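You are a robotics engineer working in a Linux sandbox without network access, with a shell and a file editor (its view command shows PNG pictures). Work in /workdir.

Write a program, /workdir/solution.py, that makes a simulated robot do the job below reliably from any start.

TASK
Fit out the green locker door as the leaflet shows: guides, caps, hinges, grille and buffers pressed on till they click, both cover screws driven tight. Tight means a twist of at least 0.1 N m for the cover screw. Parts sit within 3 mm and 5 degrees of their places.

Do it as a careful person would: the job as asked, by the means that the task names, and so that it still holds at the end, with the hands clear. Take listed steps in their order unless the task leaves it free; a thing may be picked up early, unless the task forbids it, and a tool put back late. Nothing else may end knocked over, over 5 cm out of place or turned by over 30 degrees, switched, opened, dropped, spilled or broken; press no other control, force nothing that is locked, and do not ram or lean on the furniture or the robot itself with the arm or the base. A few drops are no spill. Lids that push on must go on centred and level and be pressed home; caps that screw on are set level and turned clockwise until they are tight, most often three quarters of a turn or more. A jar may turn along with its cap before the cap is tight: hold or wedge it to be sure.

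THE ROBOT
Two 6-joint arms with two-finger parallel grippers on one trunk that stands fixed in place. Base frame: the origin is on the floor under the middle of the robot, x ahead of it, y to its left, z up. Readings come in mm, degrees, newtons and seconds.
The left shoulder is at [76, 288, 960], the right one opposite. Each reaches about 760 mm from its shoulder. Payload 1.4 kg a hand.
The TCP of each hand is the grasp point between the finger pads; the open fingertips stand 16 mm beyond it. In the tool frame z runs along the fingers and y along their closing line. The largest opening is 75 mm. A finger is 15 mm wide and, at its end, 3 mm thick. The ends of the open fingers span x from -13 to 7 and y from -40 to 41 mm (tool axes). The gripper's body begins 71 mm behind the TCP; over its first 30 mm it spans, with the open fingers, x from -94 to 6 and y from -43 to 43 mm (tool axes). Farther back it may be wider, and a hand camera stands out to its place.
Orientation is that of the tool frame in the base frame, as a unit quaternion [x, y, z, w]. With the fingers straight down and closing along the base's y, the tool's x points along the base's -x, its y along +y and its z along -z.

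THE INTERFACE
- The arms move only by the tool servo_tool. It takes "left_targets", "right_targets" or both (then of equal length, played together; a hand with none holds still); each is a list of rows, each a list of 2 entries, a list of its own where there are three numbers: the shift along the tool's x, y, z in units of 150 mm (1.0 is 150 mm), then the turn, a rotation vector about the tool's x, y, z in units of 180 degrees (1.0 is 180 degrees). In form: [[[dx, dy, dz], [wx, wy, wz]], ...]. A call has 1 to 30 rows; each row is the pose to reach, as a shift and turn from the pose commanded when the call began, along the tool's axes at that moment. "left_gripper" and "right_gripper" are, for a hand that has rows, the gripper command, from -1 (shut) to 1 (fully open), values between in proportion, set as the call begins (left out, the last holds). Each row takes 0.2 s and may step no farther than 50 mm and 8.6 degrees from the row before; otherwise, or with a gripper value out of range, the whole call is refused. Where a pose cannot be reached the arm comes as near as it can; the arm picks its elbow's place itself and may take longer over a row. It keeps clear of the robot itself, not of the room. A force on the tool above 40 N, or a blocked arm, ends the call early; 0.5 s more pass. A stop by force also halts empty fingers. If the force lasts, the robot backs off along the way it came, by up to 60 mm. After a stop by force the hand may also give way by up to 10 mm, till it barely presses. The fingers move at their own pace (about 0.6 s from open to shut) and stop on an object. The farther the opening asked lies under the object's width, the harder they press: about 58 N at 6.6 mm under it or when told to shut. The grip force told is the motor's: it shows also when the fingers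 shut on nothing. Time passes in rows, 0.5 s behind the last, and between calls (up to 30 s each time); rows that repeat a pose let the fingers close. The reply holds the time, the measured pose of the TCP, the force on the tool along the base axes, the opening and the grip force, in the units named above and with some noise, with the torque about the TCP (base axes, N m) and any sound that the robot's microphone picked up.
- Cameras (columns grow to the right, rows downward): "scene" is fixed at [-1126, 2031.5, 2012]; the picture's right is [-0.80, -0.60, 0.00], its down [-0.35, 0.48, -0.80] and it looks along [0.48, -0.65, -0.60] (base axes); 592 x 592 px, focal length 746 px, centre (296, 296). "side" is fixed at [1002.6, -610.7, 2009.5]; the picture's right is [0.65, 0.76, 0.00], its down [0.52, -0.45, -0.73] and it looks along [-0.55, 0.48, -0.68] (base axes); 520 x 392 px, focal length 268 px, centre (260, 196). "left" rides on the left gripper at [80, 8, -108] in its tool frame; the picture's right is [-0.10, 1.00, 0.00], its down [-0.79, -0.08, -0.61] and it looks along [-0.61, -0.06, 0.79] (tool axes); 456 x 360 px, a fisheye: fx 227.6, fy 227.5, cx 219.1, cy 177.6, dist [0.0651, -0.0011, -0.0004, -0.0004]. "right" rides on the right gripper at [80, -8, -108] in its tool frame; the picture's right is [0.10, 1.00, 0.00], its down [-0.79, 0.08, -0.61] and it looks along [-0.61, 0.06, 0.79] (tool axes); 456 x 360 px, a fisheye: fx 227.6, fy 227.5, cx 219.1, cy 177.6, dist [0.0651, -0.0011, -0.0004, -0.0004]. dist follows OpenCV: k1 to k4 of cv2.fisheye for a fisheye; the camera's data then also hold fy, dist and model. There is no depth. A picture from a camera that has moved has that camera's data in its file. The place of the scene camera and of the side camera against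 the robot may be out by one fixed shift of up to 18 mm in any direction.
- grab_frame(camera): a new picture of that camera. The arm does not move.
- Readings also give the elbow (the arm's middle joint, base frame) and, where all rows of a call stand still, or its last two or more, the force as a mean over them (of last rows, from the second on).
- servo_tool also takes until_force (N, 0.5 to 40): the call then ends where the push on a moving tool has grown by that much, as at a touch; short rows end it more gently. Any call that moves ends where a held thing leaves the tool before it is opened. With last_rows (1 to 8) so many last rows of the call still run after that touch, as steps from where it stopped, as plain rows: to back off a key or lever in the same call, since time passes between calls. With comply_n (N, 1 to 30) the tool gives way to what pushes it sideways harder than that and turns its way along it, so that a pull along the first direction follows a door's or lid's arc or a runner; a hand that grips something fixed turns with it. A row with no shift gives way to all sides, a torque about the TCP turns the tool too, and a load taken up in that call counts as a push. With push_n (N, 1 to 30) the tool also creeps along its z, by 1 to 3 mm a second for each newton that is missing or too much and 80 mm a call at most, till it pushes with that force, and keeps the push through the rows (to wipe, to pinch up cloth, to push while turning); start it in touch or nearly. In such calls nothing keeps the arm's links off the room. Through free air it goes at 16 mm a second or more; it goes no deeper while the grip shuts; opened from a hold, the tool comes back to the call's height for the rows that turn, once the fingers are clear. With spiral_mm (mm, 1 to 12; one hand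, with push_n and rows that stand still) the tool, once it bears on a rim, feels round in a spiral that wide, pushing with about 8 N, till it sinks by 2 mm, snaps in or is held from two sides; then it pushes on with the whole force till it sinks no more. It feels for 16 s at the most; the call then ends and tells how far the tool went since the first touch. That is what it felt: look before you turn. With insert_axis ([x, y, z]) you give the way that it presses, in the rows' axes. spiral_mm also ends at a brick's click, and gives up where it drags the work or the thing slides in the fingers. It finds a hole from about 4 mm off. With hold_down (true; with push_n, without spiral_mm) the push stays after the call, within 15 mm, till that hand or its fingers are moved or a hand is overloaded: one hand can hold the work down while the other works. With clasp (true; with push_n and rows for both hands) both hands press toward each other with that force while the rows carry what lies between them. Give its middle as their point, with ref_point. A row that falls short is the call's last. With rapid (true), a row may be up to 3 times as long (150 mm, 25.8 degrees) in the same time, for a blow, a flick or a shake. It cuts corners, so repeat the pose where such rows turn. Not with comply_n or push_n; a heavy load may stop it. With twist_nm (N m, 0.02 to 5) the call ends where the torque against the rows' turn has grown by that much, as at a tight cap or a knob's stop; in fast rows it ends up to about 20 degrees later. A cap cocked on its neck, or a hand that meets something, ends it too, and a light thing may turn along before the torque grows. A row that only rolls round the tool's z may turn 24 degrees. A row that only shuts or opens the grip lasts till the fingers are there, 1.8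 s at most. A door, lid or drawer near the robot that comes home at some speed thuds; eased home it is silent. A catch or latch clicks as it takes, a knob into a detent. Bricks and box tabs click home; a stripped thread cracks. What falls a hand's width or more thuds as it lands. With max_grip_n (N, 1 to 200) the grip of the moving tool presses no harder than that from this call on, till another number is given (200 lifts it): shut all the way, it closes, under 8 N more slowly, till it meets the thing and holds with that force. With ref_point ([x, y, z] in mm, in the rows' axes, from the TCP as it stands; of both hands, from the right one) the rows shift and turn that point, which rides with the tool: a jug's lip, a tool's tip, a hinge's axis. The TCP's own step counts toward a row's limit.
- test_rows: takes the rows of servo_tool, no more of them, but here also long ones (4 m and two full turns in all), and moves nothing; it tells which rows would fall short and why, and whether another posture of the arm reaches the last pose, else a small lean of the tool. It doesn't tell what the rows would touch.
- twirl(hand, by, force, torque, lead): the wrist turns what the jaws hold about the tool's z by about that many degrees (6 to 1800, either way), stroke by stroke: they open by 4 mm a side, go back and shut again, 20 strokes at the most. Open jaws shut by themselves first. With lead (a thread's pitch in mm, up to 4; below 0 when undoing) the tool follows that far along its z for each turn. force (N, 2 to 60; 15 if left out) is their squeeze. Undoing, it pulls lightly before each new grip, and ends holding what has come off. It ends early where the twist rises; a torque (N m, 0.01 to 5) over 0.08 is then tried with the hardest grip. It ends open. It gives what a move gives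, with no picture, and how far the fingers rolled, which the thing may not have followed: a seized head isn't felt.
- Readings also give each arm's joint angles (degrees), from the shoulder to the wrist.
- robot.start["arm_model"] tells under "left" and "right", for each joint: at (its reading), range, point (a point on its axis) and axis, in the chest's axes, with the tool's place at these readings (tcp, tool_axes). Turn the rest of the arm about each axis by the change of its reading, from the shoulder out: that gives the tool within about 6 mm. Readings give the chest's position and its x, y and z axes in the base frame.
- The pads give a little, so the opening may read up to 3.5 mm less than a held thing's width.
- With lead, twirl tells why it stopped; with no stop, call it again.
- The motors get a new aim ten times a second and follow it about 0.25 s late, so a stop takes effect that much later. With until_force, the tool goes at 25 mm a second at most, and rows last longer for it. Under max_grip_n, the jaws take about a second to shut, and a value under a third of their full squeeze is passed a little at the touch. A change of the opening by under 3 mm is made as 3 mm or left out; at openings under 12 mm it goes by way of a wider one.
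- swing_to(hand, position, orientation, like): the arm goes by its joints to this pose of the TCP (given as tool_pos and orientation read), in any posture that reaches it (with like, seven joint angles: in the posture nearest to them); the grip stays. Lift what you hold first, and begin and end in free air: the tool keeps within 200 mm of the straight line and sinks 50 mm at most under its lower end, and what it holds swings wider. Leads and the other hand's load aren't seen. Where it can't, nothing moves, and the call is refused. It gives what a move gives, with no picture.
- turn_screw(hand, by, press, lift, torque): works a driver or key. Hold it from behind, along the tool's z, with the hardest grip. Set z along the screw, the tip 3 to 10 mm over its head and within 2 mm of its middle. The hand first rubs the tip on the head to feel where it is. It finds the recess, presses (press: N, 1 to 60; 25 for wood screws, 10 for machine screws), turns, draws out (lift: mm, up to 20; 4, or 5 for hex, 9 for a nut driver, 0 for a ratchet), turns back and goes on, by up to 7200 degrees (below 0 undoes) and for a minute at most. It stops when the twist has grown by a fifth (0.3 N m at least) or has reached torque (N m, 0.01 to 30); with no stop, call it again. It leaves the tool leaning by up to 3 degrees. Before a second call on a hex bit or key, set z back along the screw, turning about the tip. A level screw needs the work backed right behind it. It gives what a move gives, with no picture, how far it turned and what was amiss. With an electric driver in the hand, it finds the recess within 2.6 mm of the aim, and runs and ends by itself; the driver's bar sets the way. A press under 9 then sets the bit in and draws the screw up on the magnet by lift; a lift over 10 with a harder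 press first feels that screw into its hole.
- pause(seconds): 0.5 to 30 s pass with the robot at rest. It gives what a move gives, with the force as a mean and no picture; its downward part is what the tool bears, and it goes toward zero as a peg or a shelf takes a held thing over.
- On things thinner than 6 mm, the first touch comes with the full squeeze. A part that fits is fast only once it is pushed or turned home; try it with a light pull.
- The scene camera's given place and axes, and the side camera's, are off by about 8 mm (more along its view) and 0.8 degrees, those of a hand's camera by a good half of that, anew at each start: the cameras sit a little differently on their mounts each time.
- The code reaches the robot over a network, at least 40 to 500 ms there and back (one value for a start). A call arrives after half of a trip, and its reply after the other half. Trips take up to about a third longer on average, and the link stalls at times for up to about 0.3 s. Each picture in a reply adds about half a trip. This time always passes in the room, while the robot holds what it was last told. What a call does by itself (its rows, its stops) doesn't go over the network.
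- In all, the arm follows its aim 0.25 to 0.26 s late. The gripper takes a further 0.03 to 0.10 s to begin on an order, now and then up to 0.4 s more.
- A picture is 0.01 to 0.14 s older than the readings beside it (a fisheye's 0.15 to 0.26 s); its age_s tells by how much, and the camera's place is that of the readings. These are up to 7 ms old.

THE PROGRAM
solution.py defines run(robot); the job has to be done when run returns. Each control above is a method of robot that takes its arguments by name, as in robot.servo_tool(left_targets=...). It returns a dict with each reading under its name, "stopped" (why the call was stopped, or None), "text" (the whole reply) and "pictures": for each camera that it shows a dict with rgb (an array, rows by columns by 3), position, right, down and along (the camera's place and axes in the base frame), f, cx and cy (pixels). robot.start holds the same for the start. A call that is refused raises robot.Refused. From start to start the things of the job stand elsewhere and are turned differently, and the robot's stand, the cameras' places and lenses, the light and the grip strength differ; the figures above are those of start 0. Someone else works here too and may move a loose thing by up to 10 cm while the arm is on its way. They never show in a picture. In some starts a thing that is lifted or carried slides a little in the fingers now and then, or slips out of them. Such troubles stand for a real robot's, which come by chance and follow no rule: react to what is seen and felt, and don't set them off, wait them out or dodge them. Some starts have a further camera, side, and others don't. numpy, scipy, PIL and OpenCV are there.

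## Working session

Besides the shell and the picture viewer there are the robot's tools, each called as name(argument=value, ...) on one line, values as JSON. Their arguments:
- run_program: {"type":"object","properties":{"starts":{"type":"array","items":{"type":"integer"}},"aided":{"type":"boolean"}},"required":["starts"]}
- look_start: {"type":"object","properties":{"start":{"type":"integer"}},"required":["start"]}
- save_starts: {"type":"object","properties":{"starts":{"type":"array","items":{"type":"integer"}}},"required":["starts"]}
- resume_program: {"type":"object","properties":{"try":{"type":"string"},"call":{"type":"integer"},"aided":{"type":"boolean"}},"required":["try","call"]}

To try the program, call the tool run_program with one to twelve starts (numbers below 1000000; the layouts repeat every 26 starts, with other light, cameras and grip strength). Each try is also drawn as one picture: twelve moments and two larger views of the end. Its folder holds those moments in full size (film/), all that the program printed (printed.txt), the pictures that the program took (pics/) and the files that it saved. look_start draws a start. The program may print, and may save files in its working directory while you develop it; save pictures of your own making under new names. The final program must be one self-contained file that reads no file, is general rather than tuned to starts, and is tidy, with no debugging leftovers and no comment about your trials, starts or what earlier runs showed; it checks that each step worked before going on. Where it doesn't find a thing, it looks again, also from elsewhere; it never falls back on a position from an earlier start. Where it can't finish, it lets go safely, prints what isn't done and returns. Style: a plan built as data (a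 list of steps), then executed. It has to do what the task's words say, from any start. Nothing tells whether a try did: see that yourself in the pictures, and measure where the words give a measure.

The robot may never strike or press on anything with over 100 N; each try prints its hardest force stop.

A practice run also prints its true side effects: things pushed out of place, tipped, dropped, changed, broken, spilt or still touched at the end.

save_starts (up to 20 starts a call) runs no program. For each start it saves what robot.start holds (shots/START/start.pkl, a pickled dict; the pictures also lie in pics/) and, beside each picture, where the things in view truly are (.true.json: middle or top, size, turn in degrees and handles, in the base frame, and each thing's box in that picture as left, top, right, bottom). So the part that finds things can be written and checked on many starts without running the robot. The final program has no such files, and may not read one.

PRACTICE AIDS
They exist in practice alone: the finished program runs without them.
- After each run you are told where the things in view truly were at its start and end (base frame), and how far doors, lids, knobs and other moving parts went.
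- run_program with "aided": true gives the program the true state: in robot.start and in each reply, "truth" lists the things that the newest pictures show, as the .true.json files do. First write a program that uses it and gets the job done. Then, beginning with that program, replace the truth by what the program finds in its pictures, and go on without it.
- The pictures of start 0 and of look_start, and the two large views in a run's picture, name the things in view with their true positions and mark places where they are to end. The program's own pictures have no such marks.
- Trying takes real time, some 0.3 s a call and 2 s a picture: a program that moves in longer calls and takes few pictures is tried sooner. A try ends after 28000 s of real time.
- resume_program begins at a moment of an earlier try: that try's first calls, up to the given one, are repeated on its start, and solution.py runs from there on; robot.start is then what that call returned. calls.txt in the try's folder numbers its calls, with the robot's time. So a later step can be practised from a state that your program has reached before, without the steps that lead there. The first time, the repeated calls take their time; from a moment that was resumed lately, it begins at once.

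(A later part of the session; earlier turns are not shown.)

```bash
cd /workdir; cat src/70_survey.py src/20_models.py; cat dev/dbg.py dev/wrap.py dev/t.sh
```

```text
# ---------------------------------------------------------------- the bench

# Poses of the left hand, mirrored for the right: place, heading, lean, opening.
# The first views are given in the robot's frame, the others in the kit's.
FIRST_VIEWS = [((440, 130, 970), -20, 30, 75), ((430, -20, 950), -60, 28, 45), ((500, 30, 940), -30, 38, 75),
               ((520, 250, 980), -10, 35, 75), ((350, -100, 990), -55, 25, 75)]
DOOR_VIEWS = [((-130, 0, 110), -85, 15, 30), ((-70, 120, 100), 25, 20, 50),
              ((-120, 130, 90), -40, -10, 10), ((-10, 90, 80), -80, 35, 75), ((60, 70, 90), -15, 35, 75)]
BOARD_VIEWS = [((60, 250, 110), 0, 30, 75), ((50, 420, 110), 5, 30, 75), ((-30, 400, 130), 0, 8, 75),
               ((-30, 250, 130), -5, 8, 75), ((-170, 90, 130), -15, 0, 75), ((-175, 250, 130), -5, 0, 75),
               ((-175, 400, 130), 0, 0, 75)]
IN_SIGHT = np.array([(5, 0, 45), (45, 0, 40), (5, 0, 90), (60, 0, 80), (10, 0, 150), (90, 0, 130), (10, 0, 230)])
DETOURS = [np.array([0, -lift, lift * tuck, 0, 0, 0]) for lift in range(0, 44, 4) for tuck in (0, 0.5)]


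@dataclass
class Load:
    """A part in a hand: its pose in the tool's frame, the doubt about that, and the width between the pads."""
    part: Part
    pose: np.ndarray
    doubt: np.ndarray
    width: float
    hold: int | None = None


class Bench:
    """Both arms, what they have seen of the kit, and how they get about over it."""

    def __init__(self, robot):
        self.robot = robot
        self.arms = [Arm(robot, hand) for hand in HANDS]
        self.parts, self.ground = [], GROUND

    def bodies(self, *without):
        """The parts that lie or sit somewhere."""
        without += tuple(arm.load.part for arm in self.arms if arm.load)
        return [part.body for part in self.parts if part not in without]

    def headroom(self, arm, room, tools, *gaps):
        """How far a hand and its load could sink from these poses."""
        points = [finger_points(np.r_[TIP_POINTS, SHANK_POINTS], *gaps), BODY_POINTS]
        if arm.load:
            points.append(carry(arm.load.pose, arm.load.part.kind.skin))
        return room.loose.clearance(carry(tools, np.concatenate(points)))

    def overhead(self, arm, room, pose, *gaps):
        """The pose raised till the hand is well clear, as far as the arm reaches."""
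        poses = np.array([shifted(pose, rise * Z) for rise in range(0, 84, 4)])
        wanted = np.ceil((14 - self.headroom(arm, room, pose, *gaps)) / 4)
        return poses[int(np.clip(wanted, 0, max(0, np.cumprod(arm.reach(poses)[1] > 0.3).sum() - 1)))]

    def cross(self, arm, room, joints, opening=None, **options):
        """Rise, and swing to these joint readings on a way that clears the room."""
        gaps = arm.gap, arm.gap if opening is None else opening
        above = self.overhead(arm, room, arm.pose, *gaps)
        if above[2, 3] > arm.pose[2, 3] + 1:
            arm.glide(above, 70, still=0)
        best = []
        for detour in DETOURS:
            stops = np.clip([arm.joints + detour, joints + detour], JOINT_LOW, JOINT_HIGH)
            way = np.concatenate([np.linspace(arm.joints, stops[0], 4), np.linspace(*stops, 24), np.linspace(stops[1], joints, 4)])
            tools = np.array([arm.predict(each, 0)[0] for each in way])
            spare = self.headroom(arm, room, tools, *gaps)
            needed = np.min([spare[k] - 4 + 0.2 * np.linalg.norm(tools[:, :3, 3] - tools[k, :3, 3], axis=1) for k in (0, -1)], 0)
            best.append((min(0, (spare - np.minimum(needed, 30)).min()), stops if detour.any() else []))
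            if best[-1][0] == 0:
                break
        log("   way", len(best), "%.0f" % max(best, key=first)[0])  #DBG
        arm.swing(*max(best, key=first)[1], joints, opening=opening, **options)

    def park(self, arm):
        if not arm.parked:
            self.cross(arm, Room(self.bodies()), solve(arm.hand, frame((200, SIDE[arm.hand] * 450, 980), leaning(0, -5)))[0])
            arm.parked = True

    def travel(self, arm, pose, opening=None):
        """Bring a hand down to a pose and to rest there, with the other one out of its way."""
        self.park(self.arms[arm is self.arms[0]])
        room, step = Room(self.bodies()), offset(pose, arm.pose)
        if np.linalg.norm(step[:2]) > 8 or np.linalg.norm(step[3:]) > 5:
            above = self.overhead(arm, room, pose, arm.gap, arm.gap if opening is None else opening)
            if above[2, 3] < pose[2, 3] + 1:
                return self.cross(arm, room, arm.joints_for(pose), opening, still=3)
            self.cross(arm, room, arm.joints_for(above), opening)
        arm.glide(pose, opening=opening, still=3)

    def snap(self, arm):
        reply = self.robot.grab_frame(camera=arm.hand)
        return View(arm, reply["pictures"][arm.hand])

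    def locate(self, view, scales=(4, 4, 2, 2, 1, 1)):
        """Find where the hand truly is from its newest view, and let the arm learn from it."""
        arm, guess = view.arm, view.pose
        held = [(arm.load.part.kind.model, guess @ arm.load.pose)] if arm.load else []
        information, agreement = fit_view(view, LANDMARKS, self.bodies() + held, arm.uncertainty() * 1.5, scales)
        arm.learn(view.pose, information)
        log("   look", offset(view.pose, guess), "ok %.2f" % agreement)  #DBG
        return view

    def look(self, arm):
        return self.locate(self.snap(arm))

    def evidence(self, view, *without):
        return Evidence(view, FURNITURE + self.bodies(*without), self.ground)

    def viewpoint(self, arm, place, heading, lean):
        """The nearest pose to this one, mirrored for a right hand, that the arm reaches with ease."""
        pose = frame(np.multiply(place, (1, SIDE[arm.hand], 1)), leaning(SIDE[arm.hand] * heading, lean))
        outward = unit(arm.outward(pose[:3, 3]))
        poses = [nudged(pose, np.r_[-outward * 3 * k, np.cross(outward, Z) * k]) for k in range(-6, 50)]
        margins = arm.reach(np.array(poses))[1]
        return poses[np.argmin(np.abs(np.arange(-6, 50)) + 100 * np.maximum(5 - margins, 0))]

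    def find_door(self, arm):
        """Find the kit from above, and from there a first guess at the arm's errors."""
        side, views, kit = SIDE[arm.hand], [], None
        for place, heading, lean, opening in FIRST_VIEWS:
            if kit is None:
                arm.swing(solve(arm.hand, frame(np.multiply(place, (1, side, 1)), leaning(side * heading, lean)))[0],
                          opening=opening, still=3)
                views.append(self.snap(arm))
                if len(views) >= 3:
                    fit_mount(arm, views)
                    kit = find_kit(views)
        if kit is None:
            raise Trouble("the door is not in sight")
        arm.base = inverse(kit)
        for view in views * 2:
            arm.forget(view.joints)
            arm.joints, arm.slack, arm.residue = view.joints, view.slack, np.zeros(6)
            view.pose = arm.pose
            self.locate(view, (8, 8, 8, 8, 4, 4, 4, 2, 2, 1, 1))
        return views

    def survey(self):
        """Let each arm learn its errors over the door and look over its side of the board, then find the parts."""
        self.parts, views = [], []
        for arm, other in (self.arms, self.arms[::-1]):
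            self.park(other)
            mine = self.find_door(arm)
            for *pose, opening in DOOR_VIEWS + BOARD_VIEWS:
                arm.swing(arm.joints_for(self.viewpoint(arm, *pose)), opening=opening, still=3)
                mine.append(self.snap(arm))
                if len(mine) == 6:
                    fit_mount(arm, mine)
                self.locate(mine[-1], (8, 8, 4, 4, 4, 2, 2, 1, 1))
            views += mine
        evidence = [self.evidence(view) for view in views]
        self.parts.append(find_leaflet(evidence))
        for each in evidence:
            each.add(self.parts[0].body)
        self.find(evidence, ["screwdriver"] + [step.name for step in PLAN if step.action == "fit"])

    def find(self, evidence, names, *area, **options):
        """Add the named parts that the evidence shows to the known ones, with a close look at the doubtful ones."""
        looked, found = [], []

        def closer(spot):
            views = [each.view for each in evidence
                     if np.linalg.norm(each.view.camera[:3, 3] - spot) < 190 and each.view.sees(spot[None])[0]]
            known = len(views)
            if all(np.linalg.norm(spot - other) > 25 for other in looked):
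                looked.append(spot)
                for _ in range(max(1, 2 - known)):
                    views += self.look_at(spot, views)
            return [self.evidence(view) for view in views[known:]]

        for part in find_parts(evidence, names, closer, *area, **options):
            self.parts.append(part)
            found.append(part)
        return found

    def look_at(self, spot, earlier, nearest=0):
        """A view of a spot, as close and steep as can be, and from another side than the earlier views."""
        room, offers = Room(self.bodies()), []
        turns = np.array([frame(turn=leaning(heading, lean)) for heading in range(-150, 151, 15) for lean in range(-24, 50, 8)])
        tools = np.concatenate([frame(spot) @ turns @ frame(-point) for point in IN_SIGHT if point[2] >= nearest])
        for arm in self.arms:
            eyes = (tools @ arm.mount)[:, :3, 3] - spot
            worth = np.sqrt(np.maximum(unit(eyes)[:, 2], 0)) / np.linalg.norm(eyes, axis=1) * (1.0 if arm.parked else 1.2)
            for view in earlier:
                worth *= np.minimum(1, 0.3 + np.linalg.norm(eyes + spot - view.camera[:3, 3], axis=1) / 160)
            worth *= (reach_cost(arm, tools) < 0.5) & (self.headroom(arm, room, tools, WIDEST) > 20)
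            offers.append((worth.max(), arm, tools[worth.argmax()]))
        worth, arm, tool = max(offers, key=first)
        if worth <= 0:
            return []
        self.travel(arm, tool, WIDEST)
        return [self.look(arm)]

    def sweeps(self, spot):
        """Ever wider looks for a thing that was last at this spot, if anywhere: new views, the area that they cover,
        and how plainly the thing has to show."""
        if spot is not None:
            spot, views = np.r_[np.clip(spot[:2], *WORKTOP), FLOOR], []
            for _ in range(3):
                views += self.look_at(spot, views)
            yield views, spot[:2] - 130, spot[:2] + 130, 0.9
            yield [view for side in (X, Y, -X, -Y) for view in self.look_at(spot + 85 * side, [], 80)], spot[:2] - 190, spot[:2] + 190, 0.85
        for shift, turn, plain in (((20, -60, -15), 25, 0.8), ((-10, 50, -15), -25, 0.6)):
            views = []
            for arm in self.arms:
                for place, heading, lean, _ in DOOR_VIEWS[-2:] + BOARD_VIEWS:
                    self.travel(arm, self.viewpoint(arm, np.add(place, shift), heading + turn, lean), WIDEST)
                    views.append(self.look(arm))
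            yield views, *WORKTOP, plain

    def search(self, name, lost=None):
        """Find a loose part anew, first around the place where it was lost."""
        self.parts, evidence = [part for part in self.parts if part is not lost], []
        self.ground = Ground(part.body for part in self.parts if part.fitted)
        for views, low, high, plain in self.sweeps(lost and lost.centre):
            evidence = evidence[-12:] + [self.evidence(view) for view in views]
            found = evidence and self.find(evidence, [name], low, high, plain=plain)
            if lost and evidence and not found:
                stayed = refined(lost.kind, lost.pose, best_views(evidence, lost.centre[None], 4), (4, 2, 2, 1, 1))
                found = [stayed] * (stayed.plainness > plain - 0.15)
                self.parts += found
            if found:
                found[0].seen_close = True
                return found[0]
        raise Trouble(f"a {name} is nowhere to be seen")


# ---------------------------------------------------------------- the kit and the hand
# All measures are in mm. The kit's frame lies on the board under the middle of the door, with x toward
# the hinges and z up. A part's frame lies at its foot and is parallel to the kit's when it is fitted.

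BOTH = (1, -1)
TABLE = -12.0
FLOOR = 2.8
LOCK = -55.0


def dot(centre, radius, height):
    return rod(centre, radius, (height - 0.3, height + 1), "black", sides=12)


def stud(centre, radius, height, paint="pin", foot=1.0):
    return peg(centre, [(radius, foot), (radius, height - 1.6), (radius - 1, height)], paint, sides=12)


def collar(x, y, length, width):
    inside = box((x - length + 1.9, x + length - 1.9), (y - width + 1.9, y + width - 1.9), (FLOOR, 12))
    return box((x - length, x + length), (y - width, y + width), (1, 7.6), "green", [inside])


def door_side(s):
    notch = box((LOCK - 15 * s - 7, LOCK - 15 * s + 7), (160 * s, 180 * s), (14, 30))
    return [box((109.8 * s, 108.3 * s), span(169.6), (0, 19.5), "green"),
            box(span(109.8), (169.6 * s, 168.1 * s), (0, 19.5), "green", [notch]),
            rod((LOCK, 68 * s), 6, (1, 31.6), "pin"),
            peg((LOCK, 68 * s), [(6, 31.6), (4.8, 34)], "steel", [dot((LOCK, 68 * s), 3, 34)]),
            collar(LOCK - 15 * s, 135 * s, 15.4, 10.4),
            stud((LOCK + 15 * s, 40 * s), 2.5, 15), stud((-92, 103 * s), 3, 13), stud((22, 141.8 * s), 3.1, 17.4),
            stud((75.7, 92 * s), 2.8, 11.4), stud((75.7, 124 * s), 2.8, 11.4)]


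def board_side(s):
    return [box((-120, -111), (146 * s, 171 * s), (0, 7.5), "brown"),
            box((-120, -87), (171 * s, 180 * s), (0, 7.5), "brown"),
            box((86, 114), (171 * s, 180 * s), (0, 7.5), "brown"),
            box((5 + 55 * s - 4.3, 5 + 55 * s + 4.3), (334, 406), (0, 12), "brown"),
            rod((-148.3, -246.5 + 25 * s), 7.7, (0, 11), "brown", [rod((-148.3, -246.5 + 25 * s), 3.2, (1, 30), sides=12)])]


DOOR = Model(box(span(109.8), span(169.6), (0, FLOOR), "green"), collar(76, 0, 20.4, 42.4),
             box((63.6, 88.4), span(33.8), (1, FLOOR + 0.3), "black"), *door_side(1), *door_side(-1))
BOARD = Model(box((-199.7, 140), span(428.5), (TABLE, 0), "wood"), *board_side(1), *board_side(-1),
              box((-82, -48), (208, 242), (0, 6.5), "brown", [rod((-65, 225), 8.5, (0.2, 30))]),
              box((-196, -182), (326, 422), (0, 0.3), "paper"))
TABLE_TOP = Model(box((-235, 330), span(640), (TABLE - 30, TABLE), "table"))

SHAPES = {
    "lock case": Model(box(span(25), span(50), (0, 10), "steel", bevel=3.5, holes=[
        dot((15, 40), 3, 10), dot((-15, -40), 3, 10), rod((0, 0), 8, (-1, 11), "shade"),
        rod((0, 22), 8.2, (-1, 11), "shade"), box(span(4.6), (22, 40.8), (-1, 11), "shade"),
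        box(span(20), (-34, -18), (4.2, 11))])),
    "barrel": Model(rod((0, 0), 7.6, (0, 25.4), "brass"), box(span(4), (0, 18.5), (0, 25.4), "brass"),
                    rod((0, 0), 5.5, (20, 25.7), "steel"), box(span(0.5), span(4), (20, 25.9), "black")),
    "follower": Model(rod((0, 0), 7.5, (0, 10.5), "brass"), box(span(21), span(7), (10.5, 13.5), "brass", bevel=5),
                      box(span(4), span(4), (13.5, 27.5), "slate"),
                      *[stud((15 * s, 0), 2.5, 24.5, "brass", 13.5) for s in BOTH]),
    "dead bolt": Model(box(span(19), span(7), (0, 8.8), "slate"), box((-14.7, -1.4), span(5.8), (8.8, 23.5), "slate")),
    "rod guide": Model(Solid([(a * (13 - c), b * (7.8 - c), z) for a in BOTH for b in BOTH
                              for c, z in ((1.2, 0), (0, 1.2), (0, 25.6))],
                             "white", [box(span(5.6), span(20), (14.6, 40))])),
    "latch rod": Model(rod((0, 0), 7.2, (0, 4), "steel", [rod((0, 0), 2.9, (-1, 6), "shade", sides=12)]),
                       Solid([(s * x, y, z) for s in BOTH for x, y in ((5, 4), (5, 171), (2, 177.6)) for z in (0, 4)],
                             "steel")),
    "lock cover": Model(box(span(28), span(76.5), (0, 33), "green", [
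        box(span(26), span(90), (-1, 27)), *[rod((0, 68 * s), 3.7, (20, 40), "shade", sides=12) for s in BOTH]])),
    "cover screw": Model(peg((0, 0), [(2, 0), (3, 1), (3, 14)], "steel", sides=12),
                         peg((0, 0), [(5.5, 14), (5.5, 17), (4.5, 18)], "steel")),
    "grille": Model(box(span(17.8), span(39.8), (0, 16.2), "cream", bevel=1.5, holes=[
        box((x - 1.35, x + 1.35), span(33.3), (1, 30), "black") for x in (-10.2, -3.4, 3.4, 10.2)])),
    "hinge": Model(box((-10.5, 16), span(26), (0, 2.5), "steel", [dot((0, 16 * s), 3, 2.5) for s in BOTH], bevel=2),
                   box((13.3, 16), span(26), (0, 19.5), "steel"), rod((19.5, 14.5), 6.3, span(26), "steel", axis=1),
                   rod((19.5, 14.5), 3, span(29), "slate", axis=1, sides=12)),
    "stiffener": Model(box(span(20), span(154), (0, 1.8), "steel",
                           [rod((0, 142 * s), 3.5, (-1, 5), "shade", sides=12) for s in BOTH]),
                       box(span(12.8), span(126.5), (1.8, 15.7), "steel",
                           [box(span(11.4), span(200), (2.1, 14.3), "shade")])),
    "push cap": Model(peg((0, 0), [(7.9, 0), (7.9, 15), (5, 18), (1.5, 19.3)], "rubber", [rod((0, 0), 3.4, (-1, 12), "black", sides=12)])),
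    "buffer": Model(peg((0, 0), [(6.3, 0), (7, 0.8), (7, 19.2), (4.7, 22)], "red", [rod((0, 0), 3.4, (-1, 12), "black", sides=12)])),
    "screwdriver": Model(peg((0, 0), [(10, -83), (13.5, -78), (13.5, -14), (9, -8)], "amber", axis=0),
                         peg((0, 0), [(9, -8), (12.5, 0), (12.5, 11), (8, 16)], "amber", axis=0),
                         rod((0, 0), 3, (16, 84), "steel", axis=0, sides=12)),
    "leaflet": Model(Solid([(x, 210 * s, z) for s in BOTH for x, z in ((0, 4), (145, 265), (148, 264), (3, 4))], "print"),
                     box((0, 193), span(210), (0, 4), "print")),
}

TIP = 14.7
FINGER_SECTIONS = [(TIP, -5.5, 0.0, 2.4, 2.4), (-11.2, -29.3, 0.6, 6.9, 4.0), (-29.5, -46.5, 1.8, 14.3, 6.0),
                   (-52.5, -60.0, 3.2, 23.6, 20.0), (-61.8, -60.0, 3.2, 23.6, 23.6)]


def finger(s, rack):
    """A finger at no opening, from its sections (z, back, inside, outside at the front and at the back)."""
    cuts = [[(x, s * y, z) for x, y in ((6.3, inner), (6.3, outer), (back, inner), (back, rear))]
            for z, back, inner, outer, rear in FINGER_SECTIONS]
    solids = [Solid(a + b, "hand") for a, b in itertools.pairwise(cuts)]
    if rack:
        solids += [box((-60, 6.3), (3.2 * s, 23.5 * s), (-67.9, -61.8), "hand"),
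                   box((-14, 6.3), (-34.9 * s, 5 * s), (-67.9, -63.2), "hand")]
    return Model(*solids)


def palm(s):
    return Model(box((-88, -4), (-38 * s, 45 * s), (-80, -68.5), "hand"), box((-80, 5), span(25), (-80, -77), "hand"),
                 rod((-44, 0), 27, (-150, -80), "hand"))


GRIPPERS = {hand: (palm(side), finger(1, side == 1), finger(-1, side == -1)) for hand, side in SIDE.items()}


def gripper_bodies(hand, pose, gap):
    return [(model, pose @ frame((0, s * gap / 2, 0))) for model, s in zip(GRIPPERS[hand], (0, 1, -1))]
import numpy as np,time
np.set_printoptions(precision=1,suppress=True,linewidth=200)
LOG=None;T0=time.time()
SKIP=('left_','right_','chest','head','time_s','left joints','right joints')
def log(*a,**k):
    global LOG
    if LOG is None: LOG=open('trace.txt','w')
    print(*a,file=LOG,flush=True,**k)
def extra(r): return ' | '.join(l for l in r['text'].split('\n') if l and not l.startswith(SKIP+('stop',)))
def trace(arm,rows,options):
    r=arm.reply;h=arm.hand
    log('%6.1f'%r['time_s'],h[0],len(rows),{k.split('_',1)[1] if k.startswith(h) else k:np.round(v,2).tolist() for k,v in options.items() if k!='insert_axis'},arm.pose[:3,3],'F',arm.force,'Mz',r[h+'_ft_torque'][2],'gap',arm.gap,r[h+'_grip_force'],(r['stopped'] or '')[:110],extra(r))
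N=[0]
def show(bench,view,part,tag):
    import cv2,lib,os
    from shape import overlay
    os.makedirs('o',exist_ok=True);N[0]+=1
    eye=lib.inverse(view.camera);c=view.project(part.centre);h=max(28,min(150,part.kind.model.radius*1.3*228/np.linalg.norm(view.camera[:3,3]-part.centre)))
    B=[part.body]+lib.FURNITURE+lib.gripper_bodies(view.arm.hand,view.pose,view.gap)+[p.body for p in bench.parts if p.fitted and p.kind is not part.kind]
    im=overlay(view.lens,view.image(1),[(m,eye@T) for m,T in B],(c-h,c+h),max(1,int(round(130/h))),[0,1],gamma=.9)
    cv2.putText(im,'%d %s'%(N[0],tag),(2,12),0,.45,(0,255,255),1)
    cv2.imwrite('o/%03d%s.png'%(N[0],tag),im);log('   pic',N[0],'call',getattr(bench.robot,'n',0))
def describe(R,hold,tool):
    if hold is None: return ''
    G=len(R.grips.poses);g=hold%G;W=R.grips.ways[g//72]
    return '%s p%d pad%d pitch%d sl%d'%('lr'[hold//G],[p is W[0] for p in R.kind.pinches].index(True),list(W[0].pads).index(W[2]),np.degrees(np.arctan2(-tool[2,0],-tool[2,2])),np.degrees(np.arcsin(tool[2,1])))
CAP=[3400]
class Overtime(Exception): pass
class Counted:
    def __init__(s,robot,n=0): s.r=robot;s.n=n;s.start=robot.start;s.Refused=robot.Refused;s.truth={}
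    def __getattr__(s,k):
        f=getattr(s.r,k)
        def g(**kw):
            r=f(**kw);s.n+=1
            if r.get('time_s',0)>CAP[0]: CAP[0]+=200;raise Overtime()
            return r
        return g
def kind_named(n):
    import lib;return lib.KINDS[n]
def save(f,name,k):
    import pickle,copyreg,lib
    copyreg.pickle(lib.Kind,lambda k:(kind_named,(k.name,)))
    R=f.robot;T=[a.lens.tables for a in f.arms];f.robot=None
    for a in f.arms: a.robot=None;a.lens.tables={}
    pickle.dump((f,k,R.n),open(name,'wb'));f.robot=R
    for a,t in zip(f.arms,T): a.robot=R;a.lens.tables=t
def dev_run(robot,steps=None,resume=None,goon=True,patch=None):
    import lib,pickle,traceback
    if resume:
        f,k0,n=pickle.load(open(resume,'rb'));f.robot=R=Counted(robot,n)
        for a in f.arms: a.robot=R;a.read(robot.start)
        if patch: k0=patch(f) or k0
    else:
        R=Counted(robot);f=lib.Fitter(R);k0=0;f.survey()
        log('# surveyed',len(f.parts),'real %.0f cpu %.0f'%(time.time()-T0,time.process_time()))
    bad=[]
    for k,st in enumerate(lib.PLAN):
        if k<k0 or (steps is not None and k not in steps): continue
        save(f,'state%02d.pkl'%k,k);log('# %d %s %s call %d real %.0f cpu %.0f'%(k,st.action,st.name,R.n,time.time()-T0,time.process_time()))
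        try: f.persist(getattr(f,st.action),st)
        except Exception as e:
            log('# FAILED',traceback.format_exc() if not isinstance(e,lib.Trouble) else e);bad.append('%d %s'%(k,e))
            try: f.finish()
            except Exception: log(traceback.format_exc())
            if not goon or len(bad)>3 or isinstance(e,Overtime): break
    f.finish();save(f,'state99.pkl',99);log('# end real %.0f cpu %.0f'%(time.time()-T0,time.process_time()));print('failed:',bad)
import sys; sys.path.insert(0,'/workdir/dev')
import lib,dbg
def run(robot):
    dbg.dev_run(robot)
# t.sh RUNDIR FROM TO : the steps' log without the routine lines
sed -n "/^# ${2:-0} /,/^# ${3:-end} /p" /workdir/runs/$1*/trace.txt | grep -v -E -e "^ *[0-9.]+ [lr] [0-9]+ \{(.gripper.: -?[0-9.]+)?\} .*[0-9] +$" -e '   way [0-9]+ 0$' -e '      rough' ${X:+-e "$X"} | sed -e 's/  */ /g' -e 's/\[ /[/g' -e "s/'//g" -e 's/stopped in row [0-9]* ([a-z]* hand): //' -e 's/; the commanded pose is now.* the [a-z]* tool went/ went/' -e 's/ Mz [-0-9.]* gap \([0-9.]*\) [0-9.]*/ g\1/' -e 's/np.float64//g' -e 's/push_n: //' -e 's/ call [0-9]*$//' | uniq | awk '/^ pic/{printf " p%s",$2;next}{printf "\n%s",substr($0,1,'${W:-150}')}'
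```

```bash
cd /workdir; X='look|height|^    [a-z ]* \[' W=150 sh dev/t.sh 036_start97 15 end | head -120
```

```text
# 15 fit grille call 1184 real 1675 cpu 2
 fetch 2.6 [-51.9 -226.7 7.4] r p0 pad2 pitch0 sl0
 recheck True 348/1.31/2.20 [-0.2 0.1 0.1 0. 0. -0.1] 185/1.16/1.57 p1
 eased [0.3 0.1 0.6 0.1 0.3 0.4] 
 deliver 6 [76. 0. 10.]
 inhand False 321/1.04/1.77 [0.3 0.6 0.3 0.7 -0.8 0.1] 346/1.03/1.93 [-0. 1.2 1.5 0.5 -2.2 0. ] p2
 eased [-0.4 -0.1 -0.1 0.8 -1.1 0.2] 
 eased [0.5 0.2 1. 0.7 -0.9 0.1] 
 inspect True False 238/1.02/1.66 [1. -0.2 0.5 0.4 -1.2 0.3] 266/0.99/1.88 [-0.8 1.3 3.2 0.6 -0.5 0.5] p3
 eased [0.1 0.2 -0.4 0. 0.2 -0.3] 
 press [-1.4 -0.3 -0.7 -0. 0.5 0.1]
2680.4 r 6 {2.0} [74. 0.6 35.7] F [-10.8 -4.8 6.1] g25.9 
2682.7 r 7 {2.0} [77.2 3.8 33.4] F [-2.8 -1.5 7.5] g25.9 
2685.2 r 8 {2.0} [78.2 4. 32.2] F [1.9 0.7 8. ] g25.9 
2687.7 r 8 {2.0} [74. 1.3 32.8] F [8.1 3.4 4.8] g25.9 
2690.0 r 7 {2.0} [69.5 0.6 32.8] F [7.3 3.5 5.5] g25.9 
2691.4 r 3 {2.0} [68.7 0.7 33.1] F [8.5 3.6 6.7] g25.9 
 wiped [-5.3 -0.5 2. -0.1 1. 0.5] [-5.3 0.1 -2.6 1.9 -5. 0.6] [-24.3 -7.5 0. 0. 0. 0.8]
2693.8 r 6 {2.0} [74.8 2.9 33.3] F [-8.1 -3.4 7.6] g25.9 
2696.3 r 8 {23.0} [78.8 3. 27.5] F [-2.2 -0.6 23.7] g25.9 
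2698.2 r 5 {1.0} [76.3 2.2 33. ] F [2.5 1.3 4.7] g25.9 
 inspect True False 176/0.79/1.37 [0.7 0.1 1. -0.2 -0.6 -0.2] 196/0.78/1.59 [-1. -0.1 1.6 -0.1 -0.3 -0.1] p4
 eased [0.3 0.1 -0.6 -0.2 0. 0.2] 
 press [-0.9 0. -0.5 0.2 0.6 0.3]
2717.4 r 6 {2.0} [73.9 0.9 35.1] F [-8.7 -3.6 6. ] g25.9 
2719.7 r 7 {2.0} [75.9 2.8 33.4] F [-6.3 -4.5 6.1] g25.9 
2722.3 r 8 {2.0} [77.5 4. 32. ] F [-4.6 -1.4 8.8] g25.9 
2724.8 r 8 {2.0} [72.6 0.5 32.4] F [5.3 1.6 5.9] g25.9 
2726.7 r 5 {2.0} [69.6 0.5 33. ] F [7.7 3.8 5.5] g25.9 
 wiped [-5. -0.8 2.2 -0.1 0.9 0.6] [-4.3 -0.4 -2.1 1.7 -4.7 0.4] [-21.5 -6.5 0. 0. 0. 0.8]
2728.7 r 6 {2.0} [76.3 2.3 33.1] F [-6. -2.2 6. ] g25.9 
2731.2 r 8 {23.0} [78.6 2.4 27.3] F [-3.7 -1.2 23.9] g25.9 
2733.1 r 5 {1.0} [76. 1.6 32.9] F [0.7 0.2 4.3] g25.9 
 inspect True False 177/0.79/1.31 [0.6 0.3 1. -0.1 -0.5 -0. ] 199/0.73/1.62 [-2.1 0.2 2.1 -0.2 -0.2 -0.4] p5
 eased [-0. -0.1 0.6 0.1 0. -0.3] 
 press [-0.9 -0. -0.6 0. 0.5 0.1]
2752.1 r 6 {2.0} [72.7 0.7 35.1] F [-0.6 -1.6 6.1] g25.9 
2754.4 r 7 {2.0} [76.6 4.9 33.1] F [-3.4 -1.7 7. ] g25.9 
2756.9 r 8 {2.0} [78.5 3.8 31.7] F [-7.5 -4. 9.5] g25.9 
2759.4 r 8 {2.0} [72.8 1.3 32.3] F [-6.3 -2.2 7.4] g25.9 
2761.7 r 7 {2.0} [69.8 0.1 32.4] F [0.4 -1.4 5.8] g25.9 
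2763.1 r 3 {2.0} [68.5 1. 32.6] F [-3.2 -1.3 6.5] g25.9 
2764.6 r 3 {2.0} [68.5 -0.6 32.9] F [6.5 2.7 5.6] g25.9 
 wiped [-4.1 -0.8 3.3 -0.2 0.8 0.3] [-4.2 -1.3 -2.2 1.7 -5. 0.1] [-21.9 -9.6 0. 0. 0. 0.4]
2766.7 r 6 {2.0} [76. 3. 33.2] F [-6.1 -3. 8. ] g25.9 
2769.2 r 8 {25.71} [78.3 3.2 25.7] F [-4. -1.8 27.4] g25.9 
2771.0 r 5 {1.0} [76. 2.5 32.9] F [0.8 -0.4 3.8] g25.9 
 inspect True False 183/0.79/1.51 [0.6 0.4 1. -0.1 -0.5 -0.1] 199/0.73/1.67 [-1.9 0.1 2. 0.2 -0.5 0. ] p6
 eased [0.6 -0.3 -0.3 -0.1 -0.2 0. ] 
 press [-1. -0.2 -0.7 0.1 0.6 0.3]
2792.2 r 6 {2.0} [76.8 1.7 35.6] F [2.6 1.4 4.4] g25.9 
2794.7 r 8 {2.0} [81.8 4.8 32.2] F [4.2 1.8 7.3] g25.9 
2797.2 r 8 {2.0} [76.3 3.1 32.6] F [7.3 3.9 5. ] g25.9 
2799.7 r 8 {2.0} [71.3 0.5 32.8] F [8.8 3.8 6.2] g25.9 
2801.6 r 5 {2.0} [69.3 1.7 33.1] F [7.4 3.7 5. ] g25.9 
2803.1 r 3 {2.0} [69.3 0.6 32.8] F [7.4 3.9 6.3] g25.9 
2804.6 r 3 {2.0} [67.9 -0. 33. ] F [9. 4.5 6.1] g25.9 
 wiped [-7.6 -2. 2. -0.6 2. 0.6] [-8.8 -1.8 -2.7 2.6 -3.8 0.7] [-21.8 -11.2 0. 0. 0. 0.9]
2806.3 r 4 {2.0} [73.6 1.4 33. ] F [-7.6 -3.6 7.6] g25.9 
2808.8 r 8 {25.51} [75.2 1.9 27.1] F [-5.6 -2.4 28.2] g25.9 
2810.7 r 5 {1.0} [71.5 0.7 33.2] F [-0.2 0.1 4.3] g25.9 
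 inspect True False 162/0.79/1.34 [0.7 0.3 1. -0.2 -0.6 -0.5] 183/0.72/1.62 [-2.2 0.1 2. -0.2 -0.2 -0.6] p7
 fetch inf [76.7 0.3 10.7] 
 rough [(2.7), (3.0), (3.2)]
 recheck True 166/0.86/1.76 [-0.8 -0.1 1. -0. -0.3 0.7] 112/0.91/1.38 p8
 eased [0.1 0.1 -2. -0.3 -0.1 0.1] 
 deliver None None
 any place 2.4
2841.5 r 25 {} [85.3 -22. 130.5] F [1.5 1.3 -0.1] g0.0 the held thing left the tool; the commanded pose is now the measured one 
 MISHAP the held thing left the tool; the commanded pose is now the measured one
found grille [73. 8. 25.] 585/0.79/1.50 False
 fetch 3.1 [73.4 7.9 25.5] r p0 pad3 pitch51 sl-1
 recheck True 50/0.15/0.50 [0.1 -0.8 -0.6 1.2 -1. 0.2] p9
 eased [0.3 0. -0.7 0.1 0.1 -0. ] 
 deliver 4 [76. -0. 7.7]
 inhand True 49/0.60/0.65 [0.2 0.6 -0.4 1.7 -0.3 -0.1] 79/0.79/1.06 [1.1 1.9 -3.2 -2. 0.4 -1.1] p10
 eased [-0.2 1.5 2.4 0.4 0.3 0.3] 
 eased [0.4 1. 5. 1.1 0.4 0.4] TOUCH
 inhand False 47/0.65/1.02 [0.2 -1. -0.3 -3.5 -0.9 -1. ] 47/0.63/0.71 [-1.7 -1. 0.8 -2.9 3.6 0.5] p11
 MISHAP the grille sits badly in the fingers
 deliver None None
 any place 2.7
 inhand False 135/1.64/2.29 [0.4 0.2 0.1 0.3 -0.7 -0.6] 135/1.64/2.41 [0.7 0.1 -0.9 0. -0.9 -0.7] p12
 eased [1. 0.8 0.4 1.4 -0.8 0.1] 
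 fetch 3.1 [-142.6 -343.4 39.6] r p0 pad3 pitch-54 sl0
 recheck True 135/1.06/1.56 [0.1 0.5 0. -0. 0. -0.2] p13
 eased [0.6 0.1 -0.9 0.3 -0.2 0. ] 
 deliver 5 [76. -0. 8.9]
 inhand False 174/0.83/1.45 [-0.1 -0.1 0.1 0.1 -0.4 -0.3] 174/0.80/1.43 [-0.1 -1.5 0.6 -0.1 -0.5 -0.3] p14
 eased [0.2 0. 1.9 0.3 0.1 -0.5] TOUCH
 eased [0.2 0. 6. 0.3 0.1 -0.5] TOUCH
 inhand False 164/0.78/1.40 [-0. -0.4 -0. -0.8 0. -0.1] 167/0.73/1.45 [-0.1 -2.7 0.9 -1.2 0.1 0. ] p15
 eased [-0.7 0.1 1.2 -0.8 0. 0.1] TOUCH
 eased [-0.7 0.1 5.2 -0.8 0. 0.1] TOUCH
 inhand False 162/0.76/1.36 [-0. -0.2 0.1 -0.3 0.2 0.1] 164/0.73/1.43 [-0.1 -1.2 0.5 -0.3 0.3 0. ] p16
 eased [0.4 0.5 1.4 -0.4 0.5 -0.1] 
 eased [-0.8 1.7 3.6 0.2 0.7 0.2] TOUCH
 inhand False 156/0.75/1.33 [-0.1 -0.5 0.2 -1.5 0.1 -0.4] 156/0.78/1.30 [-0.1 1.4 -0.5 -1. 0.2 -0.7] p17
 eased [-1.2 -0.3 -0.5 -1.2 1.2 0.2] TOUCH
 eased [-1.2 -0.3 3.5 -1.2 1.2 0.2] TOUCH
 inhand False 156/0.74/1.34 [0. -0.1 0. -0.3 -0.1 -0.1] 156/0.78/1.32 [0.1 1.6 -0.5 0.1 -0. -0.2] p18
 eased [-0.8 -0.3 1.7 -0.7 0.8 -0.5] TOUCH
 eased [-0.8 -0.3 5.7 -0.7 0.8 -0.5] TOUCH
 MISHAP the grille did not find its seat
 deliver None None
 any place 2.3
 inhand False 227/1.37/1.72 [0.1 0.3 0.3 1.4 -0.6 0. ] 229/1.38/1.78 [-0.1 -0.7 -0.1 1.1 -0.7 0. ] p19
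 eased [0.3 -0.6 0.5 -0.3 -0.1 0. ] 
 fetch 2.6 [-143.4 -345.2 7.7] r p0 pad3 pitch-14 sl0
 recheck True 389/1.31/2.56 [-0.5 -1.2 0.1 0. -0. -0.1] 184/1.18/1.87 p20
 eased [0. -0.3 -0. 0.2 0.4 -0.1] 
 deliver 5 [76. 0. 8.9]
 inhand False 266/0.86/1.56 [0.6 -0.7 0.6 1.7 -2.5 0.8] 297/0.83/1.69 [0. 0.2 2.3 1. -3.1 0.5] p21
 eased [-0. 0.3 1.1 2.2 -2. -0. ] 
 eased [0. 0.4 4.8 2.2 -2.1 -0.1] TOUCH
 inhand False 276/0.78/1.69 [0.4 -0. 0.3 -1. -1.7 -0.2] 294/0.75/1.78 [0.2 0.8 1.4 -1.3 -2.7 -0.4] p22
 eased [-1.4 0.1 0.1 0.6 -0.8 -0.2] 
 eased [0.5 0.3 1.9 0.6 -0.8 -0.1] TOUCH
 inspect False False 36/0.24/0.27 [-0.2 -0.5 0.1 -0. 0.3 -0.1] 155/0.50/1.05 [-4.6 1.7 7.2 -2.7 -18.1 -2. ] p23
```

```bash
cd /workdir; for r in 027_start4 027_start7 027_start8 027_start9 032_start78 032_start79 032_start99; do echo "== $r"; grep -n "^# .*grille" runs/$r/trace.txt; awk '/^# .*grille/{f=1;next} /^# /{f=0} f' runs/$r/trace.txt | grep -E "push_n': (1[0-9]|2[0-9]|3[0-9])|snap|deliver|press |inspect" | sed -e 's/  */ /g' -e "s/'//g" | cut -c1-170; done
```

```text
== 027_start4
1523:# 14 fit grille call 950 real 1547 cpu 198
 deliver None None
 deliver 3 [76. 0. 6.5]
 inspect True False 291/1.13/1.97 [ 0.2 -1.4 0.5 0.8 -1.1 0.2] 334/1.09/2.39 [-0.6 -0.1 3.4 0.8 -1.3 0.2]
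 press [-0.8 0.2 -0.7 0.2 0.8 0.2]
1851.9 r 8 {push_n: 25.0} [72.8 0.2 31.2] F [-8.5 -1.9 27.8] Mz 0.06 gap 25.9 0.1 heard: snap
 inspect True True 252/1.03/2.04 [ 0. -0.1 0.1 -0.2 -0.6 -0.2] 269/0.97/2.22 [-1.8 -0.2 1.5 -0.1 -0.5 -0.1]
== 027_start7
1290:# 14 fit grille call 816 real 1338 cpu 199
 deliver 4 [76. -0. 7.7]
 inspect True False 124/0.42/1.65 [ 0.3 0.5 1.1 0.1 -0.4 -0.2] 132/0.37/1.75 [ 0.1 -1.9 1.9 0.1 -0.5 -0.2]
 press [-1.3 0. -0.9 0.1 1. 0.4]
1720.8 l 8 {push_n: 25.0} [72.6 1.2 29.7] F [-12.3 2. 25.8] Mz -0.08 gap 26.2 0.2 heard: snap
 inspect True True 184/0.80/1.71 [-0.1 0. -0. -0.1 -0.3 -0.1] 188/0.76/1.77 [-1.5 0. 0.7 -0.2 -0.4 0. ]
== 027_start8
1303:# 14 fit grille call 837 real 1437 cpu 170
 deliver 2 [76. -0. 5.3]
 inspect False False 16/0.01/0.25 [-0.5 0.5 1. -0.5 -0.3 1. ] 107/0.29/1.58 [ 1.2 0.6 5.8 3.9 -9.1 0.3]
 inspect False False 265/0.74/1.18 [ 0.5 3.1 0.9 -0.4 -1.4 0.4] 382/0.85/1.70 [ 1.1 4.2 5.1 4.1 -9. 0.4]
 inspect False False 317/0.57/0.79 [0.5 2.9 0.2 0.2 0.2 0.4] 746/0.90/1.79 [ 1.2 4.2 5.5 4.1 -10.1 0.5]
 press [-0.8 -4. -5.3 -3.9 9.6 -0.4]
2028.2 r 8 {push_n: 25.0} [83.8 3.7 34.9] F [-14. -2.4 26.2] Mz -0.11 gap 26.2 0.1 
2031.0 r 8 {push_n: 30.0} [82.3 2.6 28.3] F [-13.4 -1. 30.2] Mz -0.13 gap 26.2 0.1 
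 inspect False False -10/-0.11/0.02 [ 0.5 0.4 0.4 -0.8 -1.2 0.9] 22/0.24/0.04 [ 1. 3.7 4.7 3.1 -15. -1.9]
 inspect False False 42/-0.05/0.27 [-0.5 0.1 0.9 -1.3 -2.1 -0.3] 104/0.20/0.34 [ 1.6 4.4 4.8 4.1 -15.3 -0.1]
 inspect False False 4/-0.15/0.15 [-0.4 -0.2 0.8 -0.4 -2.1 -0.1] 135/0.16/0.29 [ 1.9 4.3 5.1 3.8 -17.5 -0.2]
 deliver None None
 deliver 3 [76. 0. 6.5]
 deliver None None
 deliver 3 [76. 0. 6.5]
 inspect False False 285/1.00/1.76 [ 0.6 -0.5 0.3 1.1 -1.9 0.8] 341/0.96/2.26 [-0.5 0.5 3.4 0.6 -2. 0.6]
 inspect True False 593/0.96/1.95 [-0.1 -0.2 1.8 0.1 -1.1 0.5] 597/0.96/1.97 [-0.1 -0.2 1.8 0.1 -1.2 0.5]
 press [-0.9 0.2 -1. -0. 0.8 -0.5]
2295.8 r 8 {push_n: 25.0} [72.6 -1.4 31.5] F [-8.5 -1.8 25.6] Mz 0.15 gap 26.2 0.0 heard: snap
 inspect True True 226/0.90/1.96 [-0. 0. 0.1 -0.2 -0.6 -0.4] 243/0.83/2.16 [-2. -0.1 1.3 -0.2 -0.6 -0.3]
== 027_start9
1571:# 14 fit grille call 968 real 1496 cpu 248
 deliver 0 [76. 0. 2.8]
1968.5 r 8 {push_n: 25.0} [74.1 -7.6 20. ] F [-2.7 -7.2 25.3] Mz -0.01 gap 34.7 51.1 heard: snap
 inspect True True 174/0.60/1.94 [ 0. -0.2 0.2 -0.1 0.1 0.5] 192/0.46/2.06 [ 0.2 -2.5 1.4 -0.2 -0.2 0.5]
== 032_start78
1311:# 15 fit grille call 836 real 1618 cpu 208
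 deliver 3 [76. -0. 6.5]
 inspect False False 284/1.10/1.82 [ 0.3 -0.1 0.2 1.5 -1.6 0.3] 356/1.09/2.31 [-0.4 1.1 3.3 0.6 -2.4 0. ]
 inspect True False 666/1.05/2.18 [-0.1 0.4 1.8 0.1 -1.1 -0. ] 674/1.05/2.21 [-0.2 0.3 1.8 0.2 -1.3 -0. ]
 press [-0.8 -0.1 -0.8 -0.1 0.8 0.1]
1620.2 r 8 {push_n: 25.0} [73.5 -1. 31.8] F [-7.6 0. 25.7] Mz 0.05 gap 26.0 0.1 heard: snap
 inspect True True 256/0.99/2.02 [-0. -0.1 0.1 0. -0.7 -0. ] 271/0.92/2.17 [-1.9 -0.2 1.5 -0.1 -0.6 -0.2]
== 032_start79
1647:# 15 fit grille call 1009 real 2053 cpu 347
 deliver 4 [76. -0. 7.7]
 inspect False False -13/-0.28/0.13 [-0.1 0.1 -0. -1.3 -0.1 0.5] 39/0.26/0.40 [ 0.9 5. 6.7 -0.7 -8. 1.7]
 inspect False False -5/-0.10/0.10 [-0.4 -0.5 -0.1 -1. -0.5 0.5] 100/0.36/0.26 [ 1.4 5.7 7.1 -0.6 -14.7 0.2]
 inspect False False 104/0.14/0.29 [ 1.1 0.1 0.3 -0.9 -2.2 -0.7] 241/0.54/0.30 [ 1.4 7.2 6.5 -1.1 -12.9 0.6]
 press [-4. -8. -4.9 0.3 0.7 -0.8]
 inspect False False 33/0.21/0.40 [0.4 0.3 0.3 0.3 1.9 0.8] 172/0.55/1.60 [ 2.9 -0.2 3.7 -0. -10.4 0. ]
 inspect False False 83/0.27/0.29 [-0.5 -0. 0.6 -0. 1.4 0.3] 506/0.86/1.76 [ 5.8 -0.6 2.5 0. -11. -0. ]
 inspect False False 94/0.23/0.32 [ 0.2 -0.5 0.1 -0.5 1.5 -0.5] 617/0.90/1.73 [ 5.7 -0.6 2.5 0. -11. 0. ]
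 press [-5.6 0.5 -2.6 0. 10.8 0.1]
 inspect True False 149/0.77/1.64 [ 0.6 -0.2 0.7 -0. -0.6 -0.2] 162/0.72/1.82 [-1.9 0. 1.8 -0. -0.4 -0.1]
 press [-0.9 0.2 -0.5 -0.1 0.8 0.1]
2168.9 l 8 {push_n: 25.0} [64.5 -1.9 25.3] F [-5. 2.7 26.9] Mz -0.21 gap 25.9 0.2 
2171.1 l 8 {push_n: 30.0} [63.1 -3.5 20.5] F [-3.7 3. 32.6] Mz -0.37 gap 25.9 0.1 
 inspect True False 52/0.33/1.12 [ 0.5 -0.1 0.9 -0.1 -0.4 -0.1] 60/0.28/1.35 [-1.9 0.2 1.7 -0.1 -0.5 -0.2]
 press [-0.8 -0.1 -0.5 -0.1 0.8 -0.2]
2209.6 l 8 {push_n: 25.0} [66.3 -3.8 26.5] F [-5.4 1.5 27.3] Mz -0.21 gap 25.9 0.1 
2211.8 l 8 {push_n: 30.0} [64.5 -3.7 20.5] F [-3.9 2.4 32.3] Mz -0.28 gap 25.9 0.2 
 inspect True False 53/0.43/1.00 [ 0.5 -0. 0.9 0. -0.4 0.2] 61/0.42/1.17 [-1.1 0.1 1.5 0.1 -0.5 0.2]
 deliver None None
 deliver 3 [76. -0. 6.5]
 inspect False False 276/0.82/1.79 [ 0.5 -0.2 0.2 -0.8 -1.4 -0.5] 327/0.80/2.25 [-0.4 -0.4 3.5 -1.1 -2. -0.7]
 inspect True False 629/0.97/2.05 [ 0.2 -0.2 1.1 0.1 -0.9 -0.3] 627/0.97/2.04 [ 0.2 -0.2 1.1 0. -0.9 -0.3]
 press [-1.1 0.2 -0.9 0. 0.8 0.4]
2315.7 l 8 {push_n: 25.0} [79.4 -0.4 29.2] F [-15.4 5.2 25.3] Mz -0.1 gap 26.2 0.0 heard: snap
 inspect True True 222/0.81/1.86 [-0. -0.1 0.1 -0. -0.6 -0.1] 239/0.76/2.05 [-1.8 0. 1.1 -0. -0.4 -0.2]
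== 032_start99
1865:# 15 fit grille call 1136 real 2274 cpu 343
 deliver None [-144.7 -343.9 0.1]
 deliver 2 [76. -0. 5.3]
 inspect False False 281/1.14/1.85 [ 0.2 -0.6 0.3 0.4 -0.6 0.2] 328/1.11/2.33 [-0.6 1.2 3.6 0.4 -0.5 0.2]
 inspect True False 683/1.09/2.01 [-0. -0.1 1. 0.1 -0.5 0. ] 689/1.09/2.04 [-0. -0.1 1.1 0. -0.2 0.1]
 press [-0.7 0. -0.5 0. 0.7 -0. ]
2444.4 r 8 {push_n: 25.0} [74.7 -0.6 31.6] F [-3.2 -0.5 25.7] Mz 0.04 gap 26.5 0.2 heard: snap
 inspect True True 237/1.11/1.77 [ 0. 0. 0.1 -0.2 -0.6 -0.2] 247/1.06/1.87 [-1.6 -0.1 1.7 -0.4 -0.7 -0.4]
```

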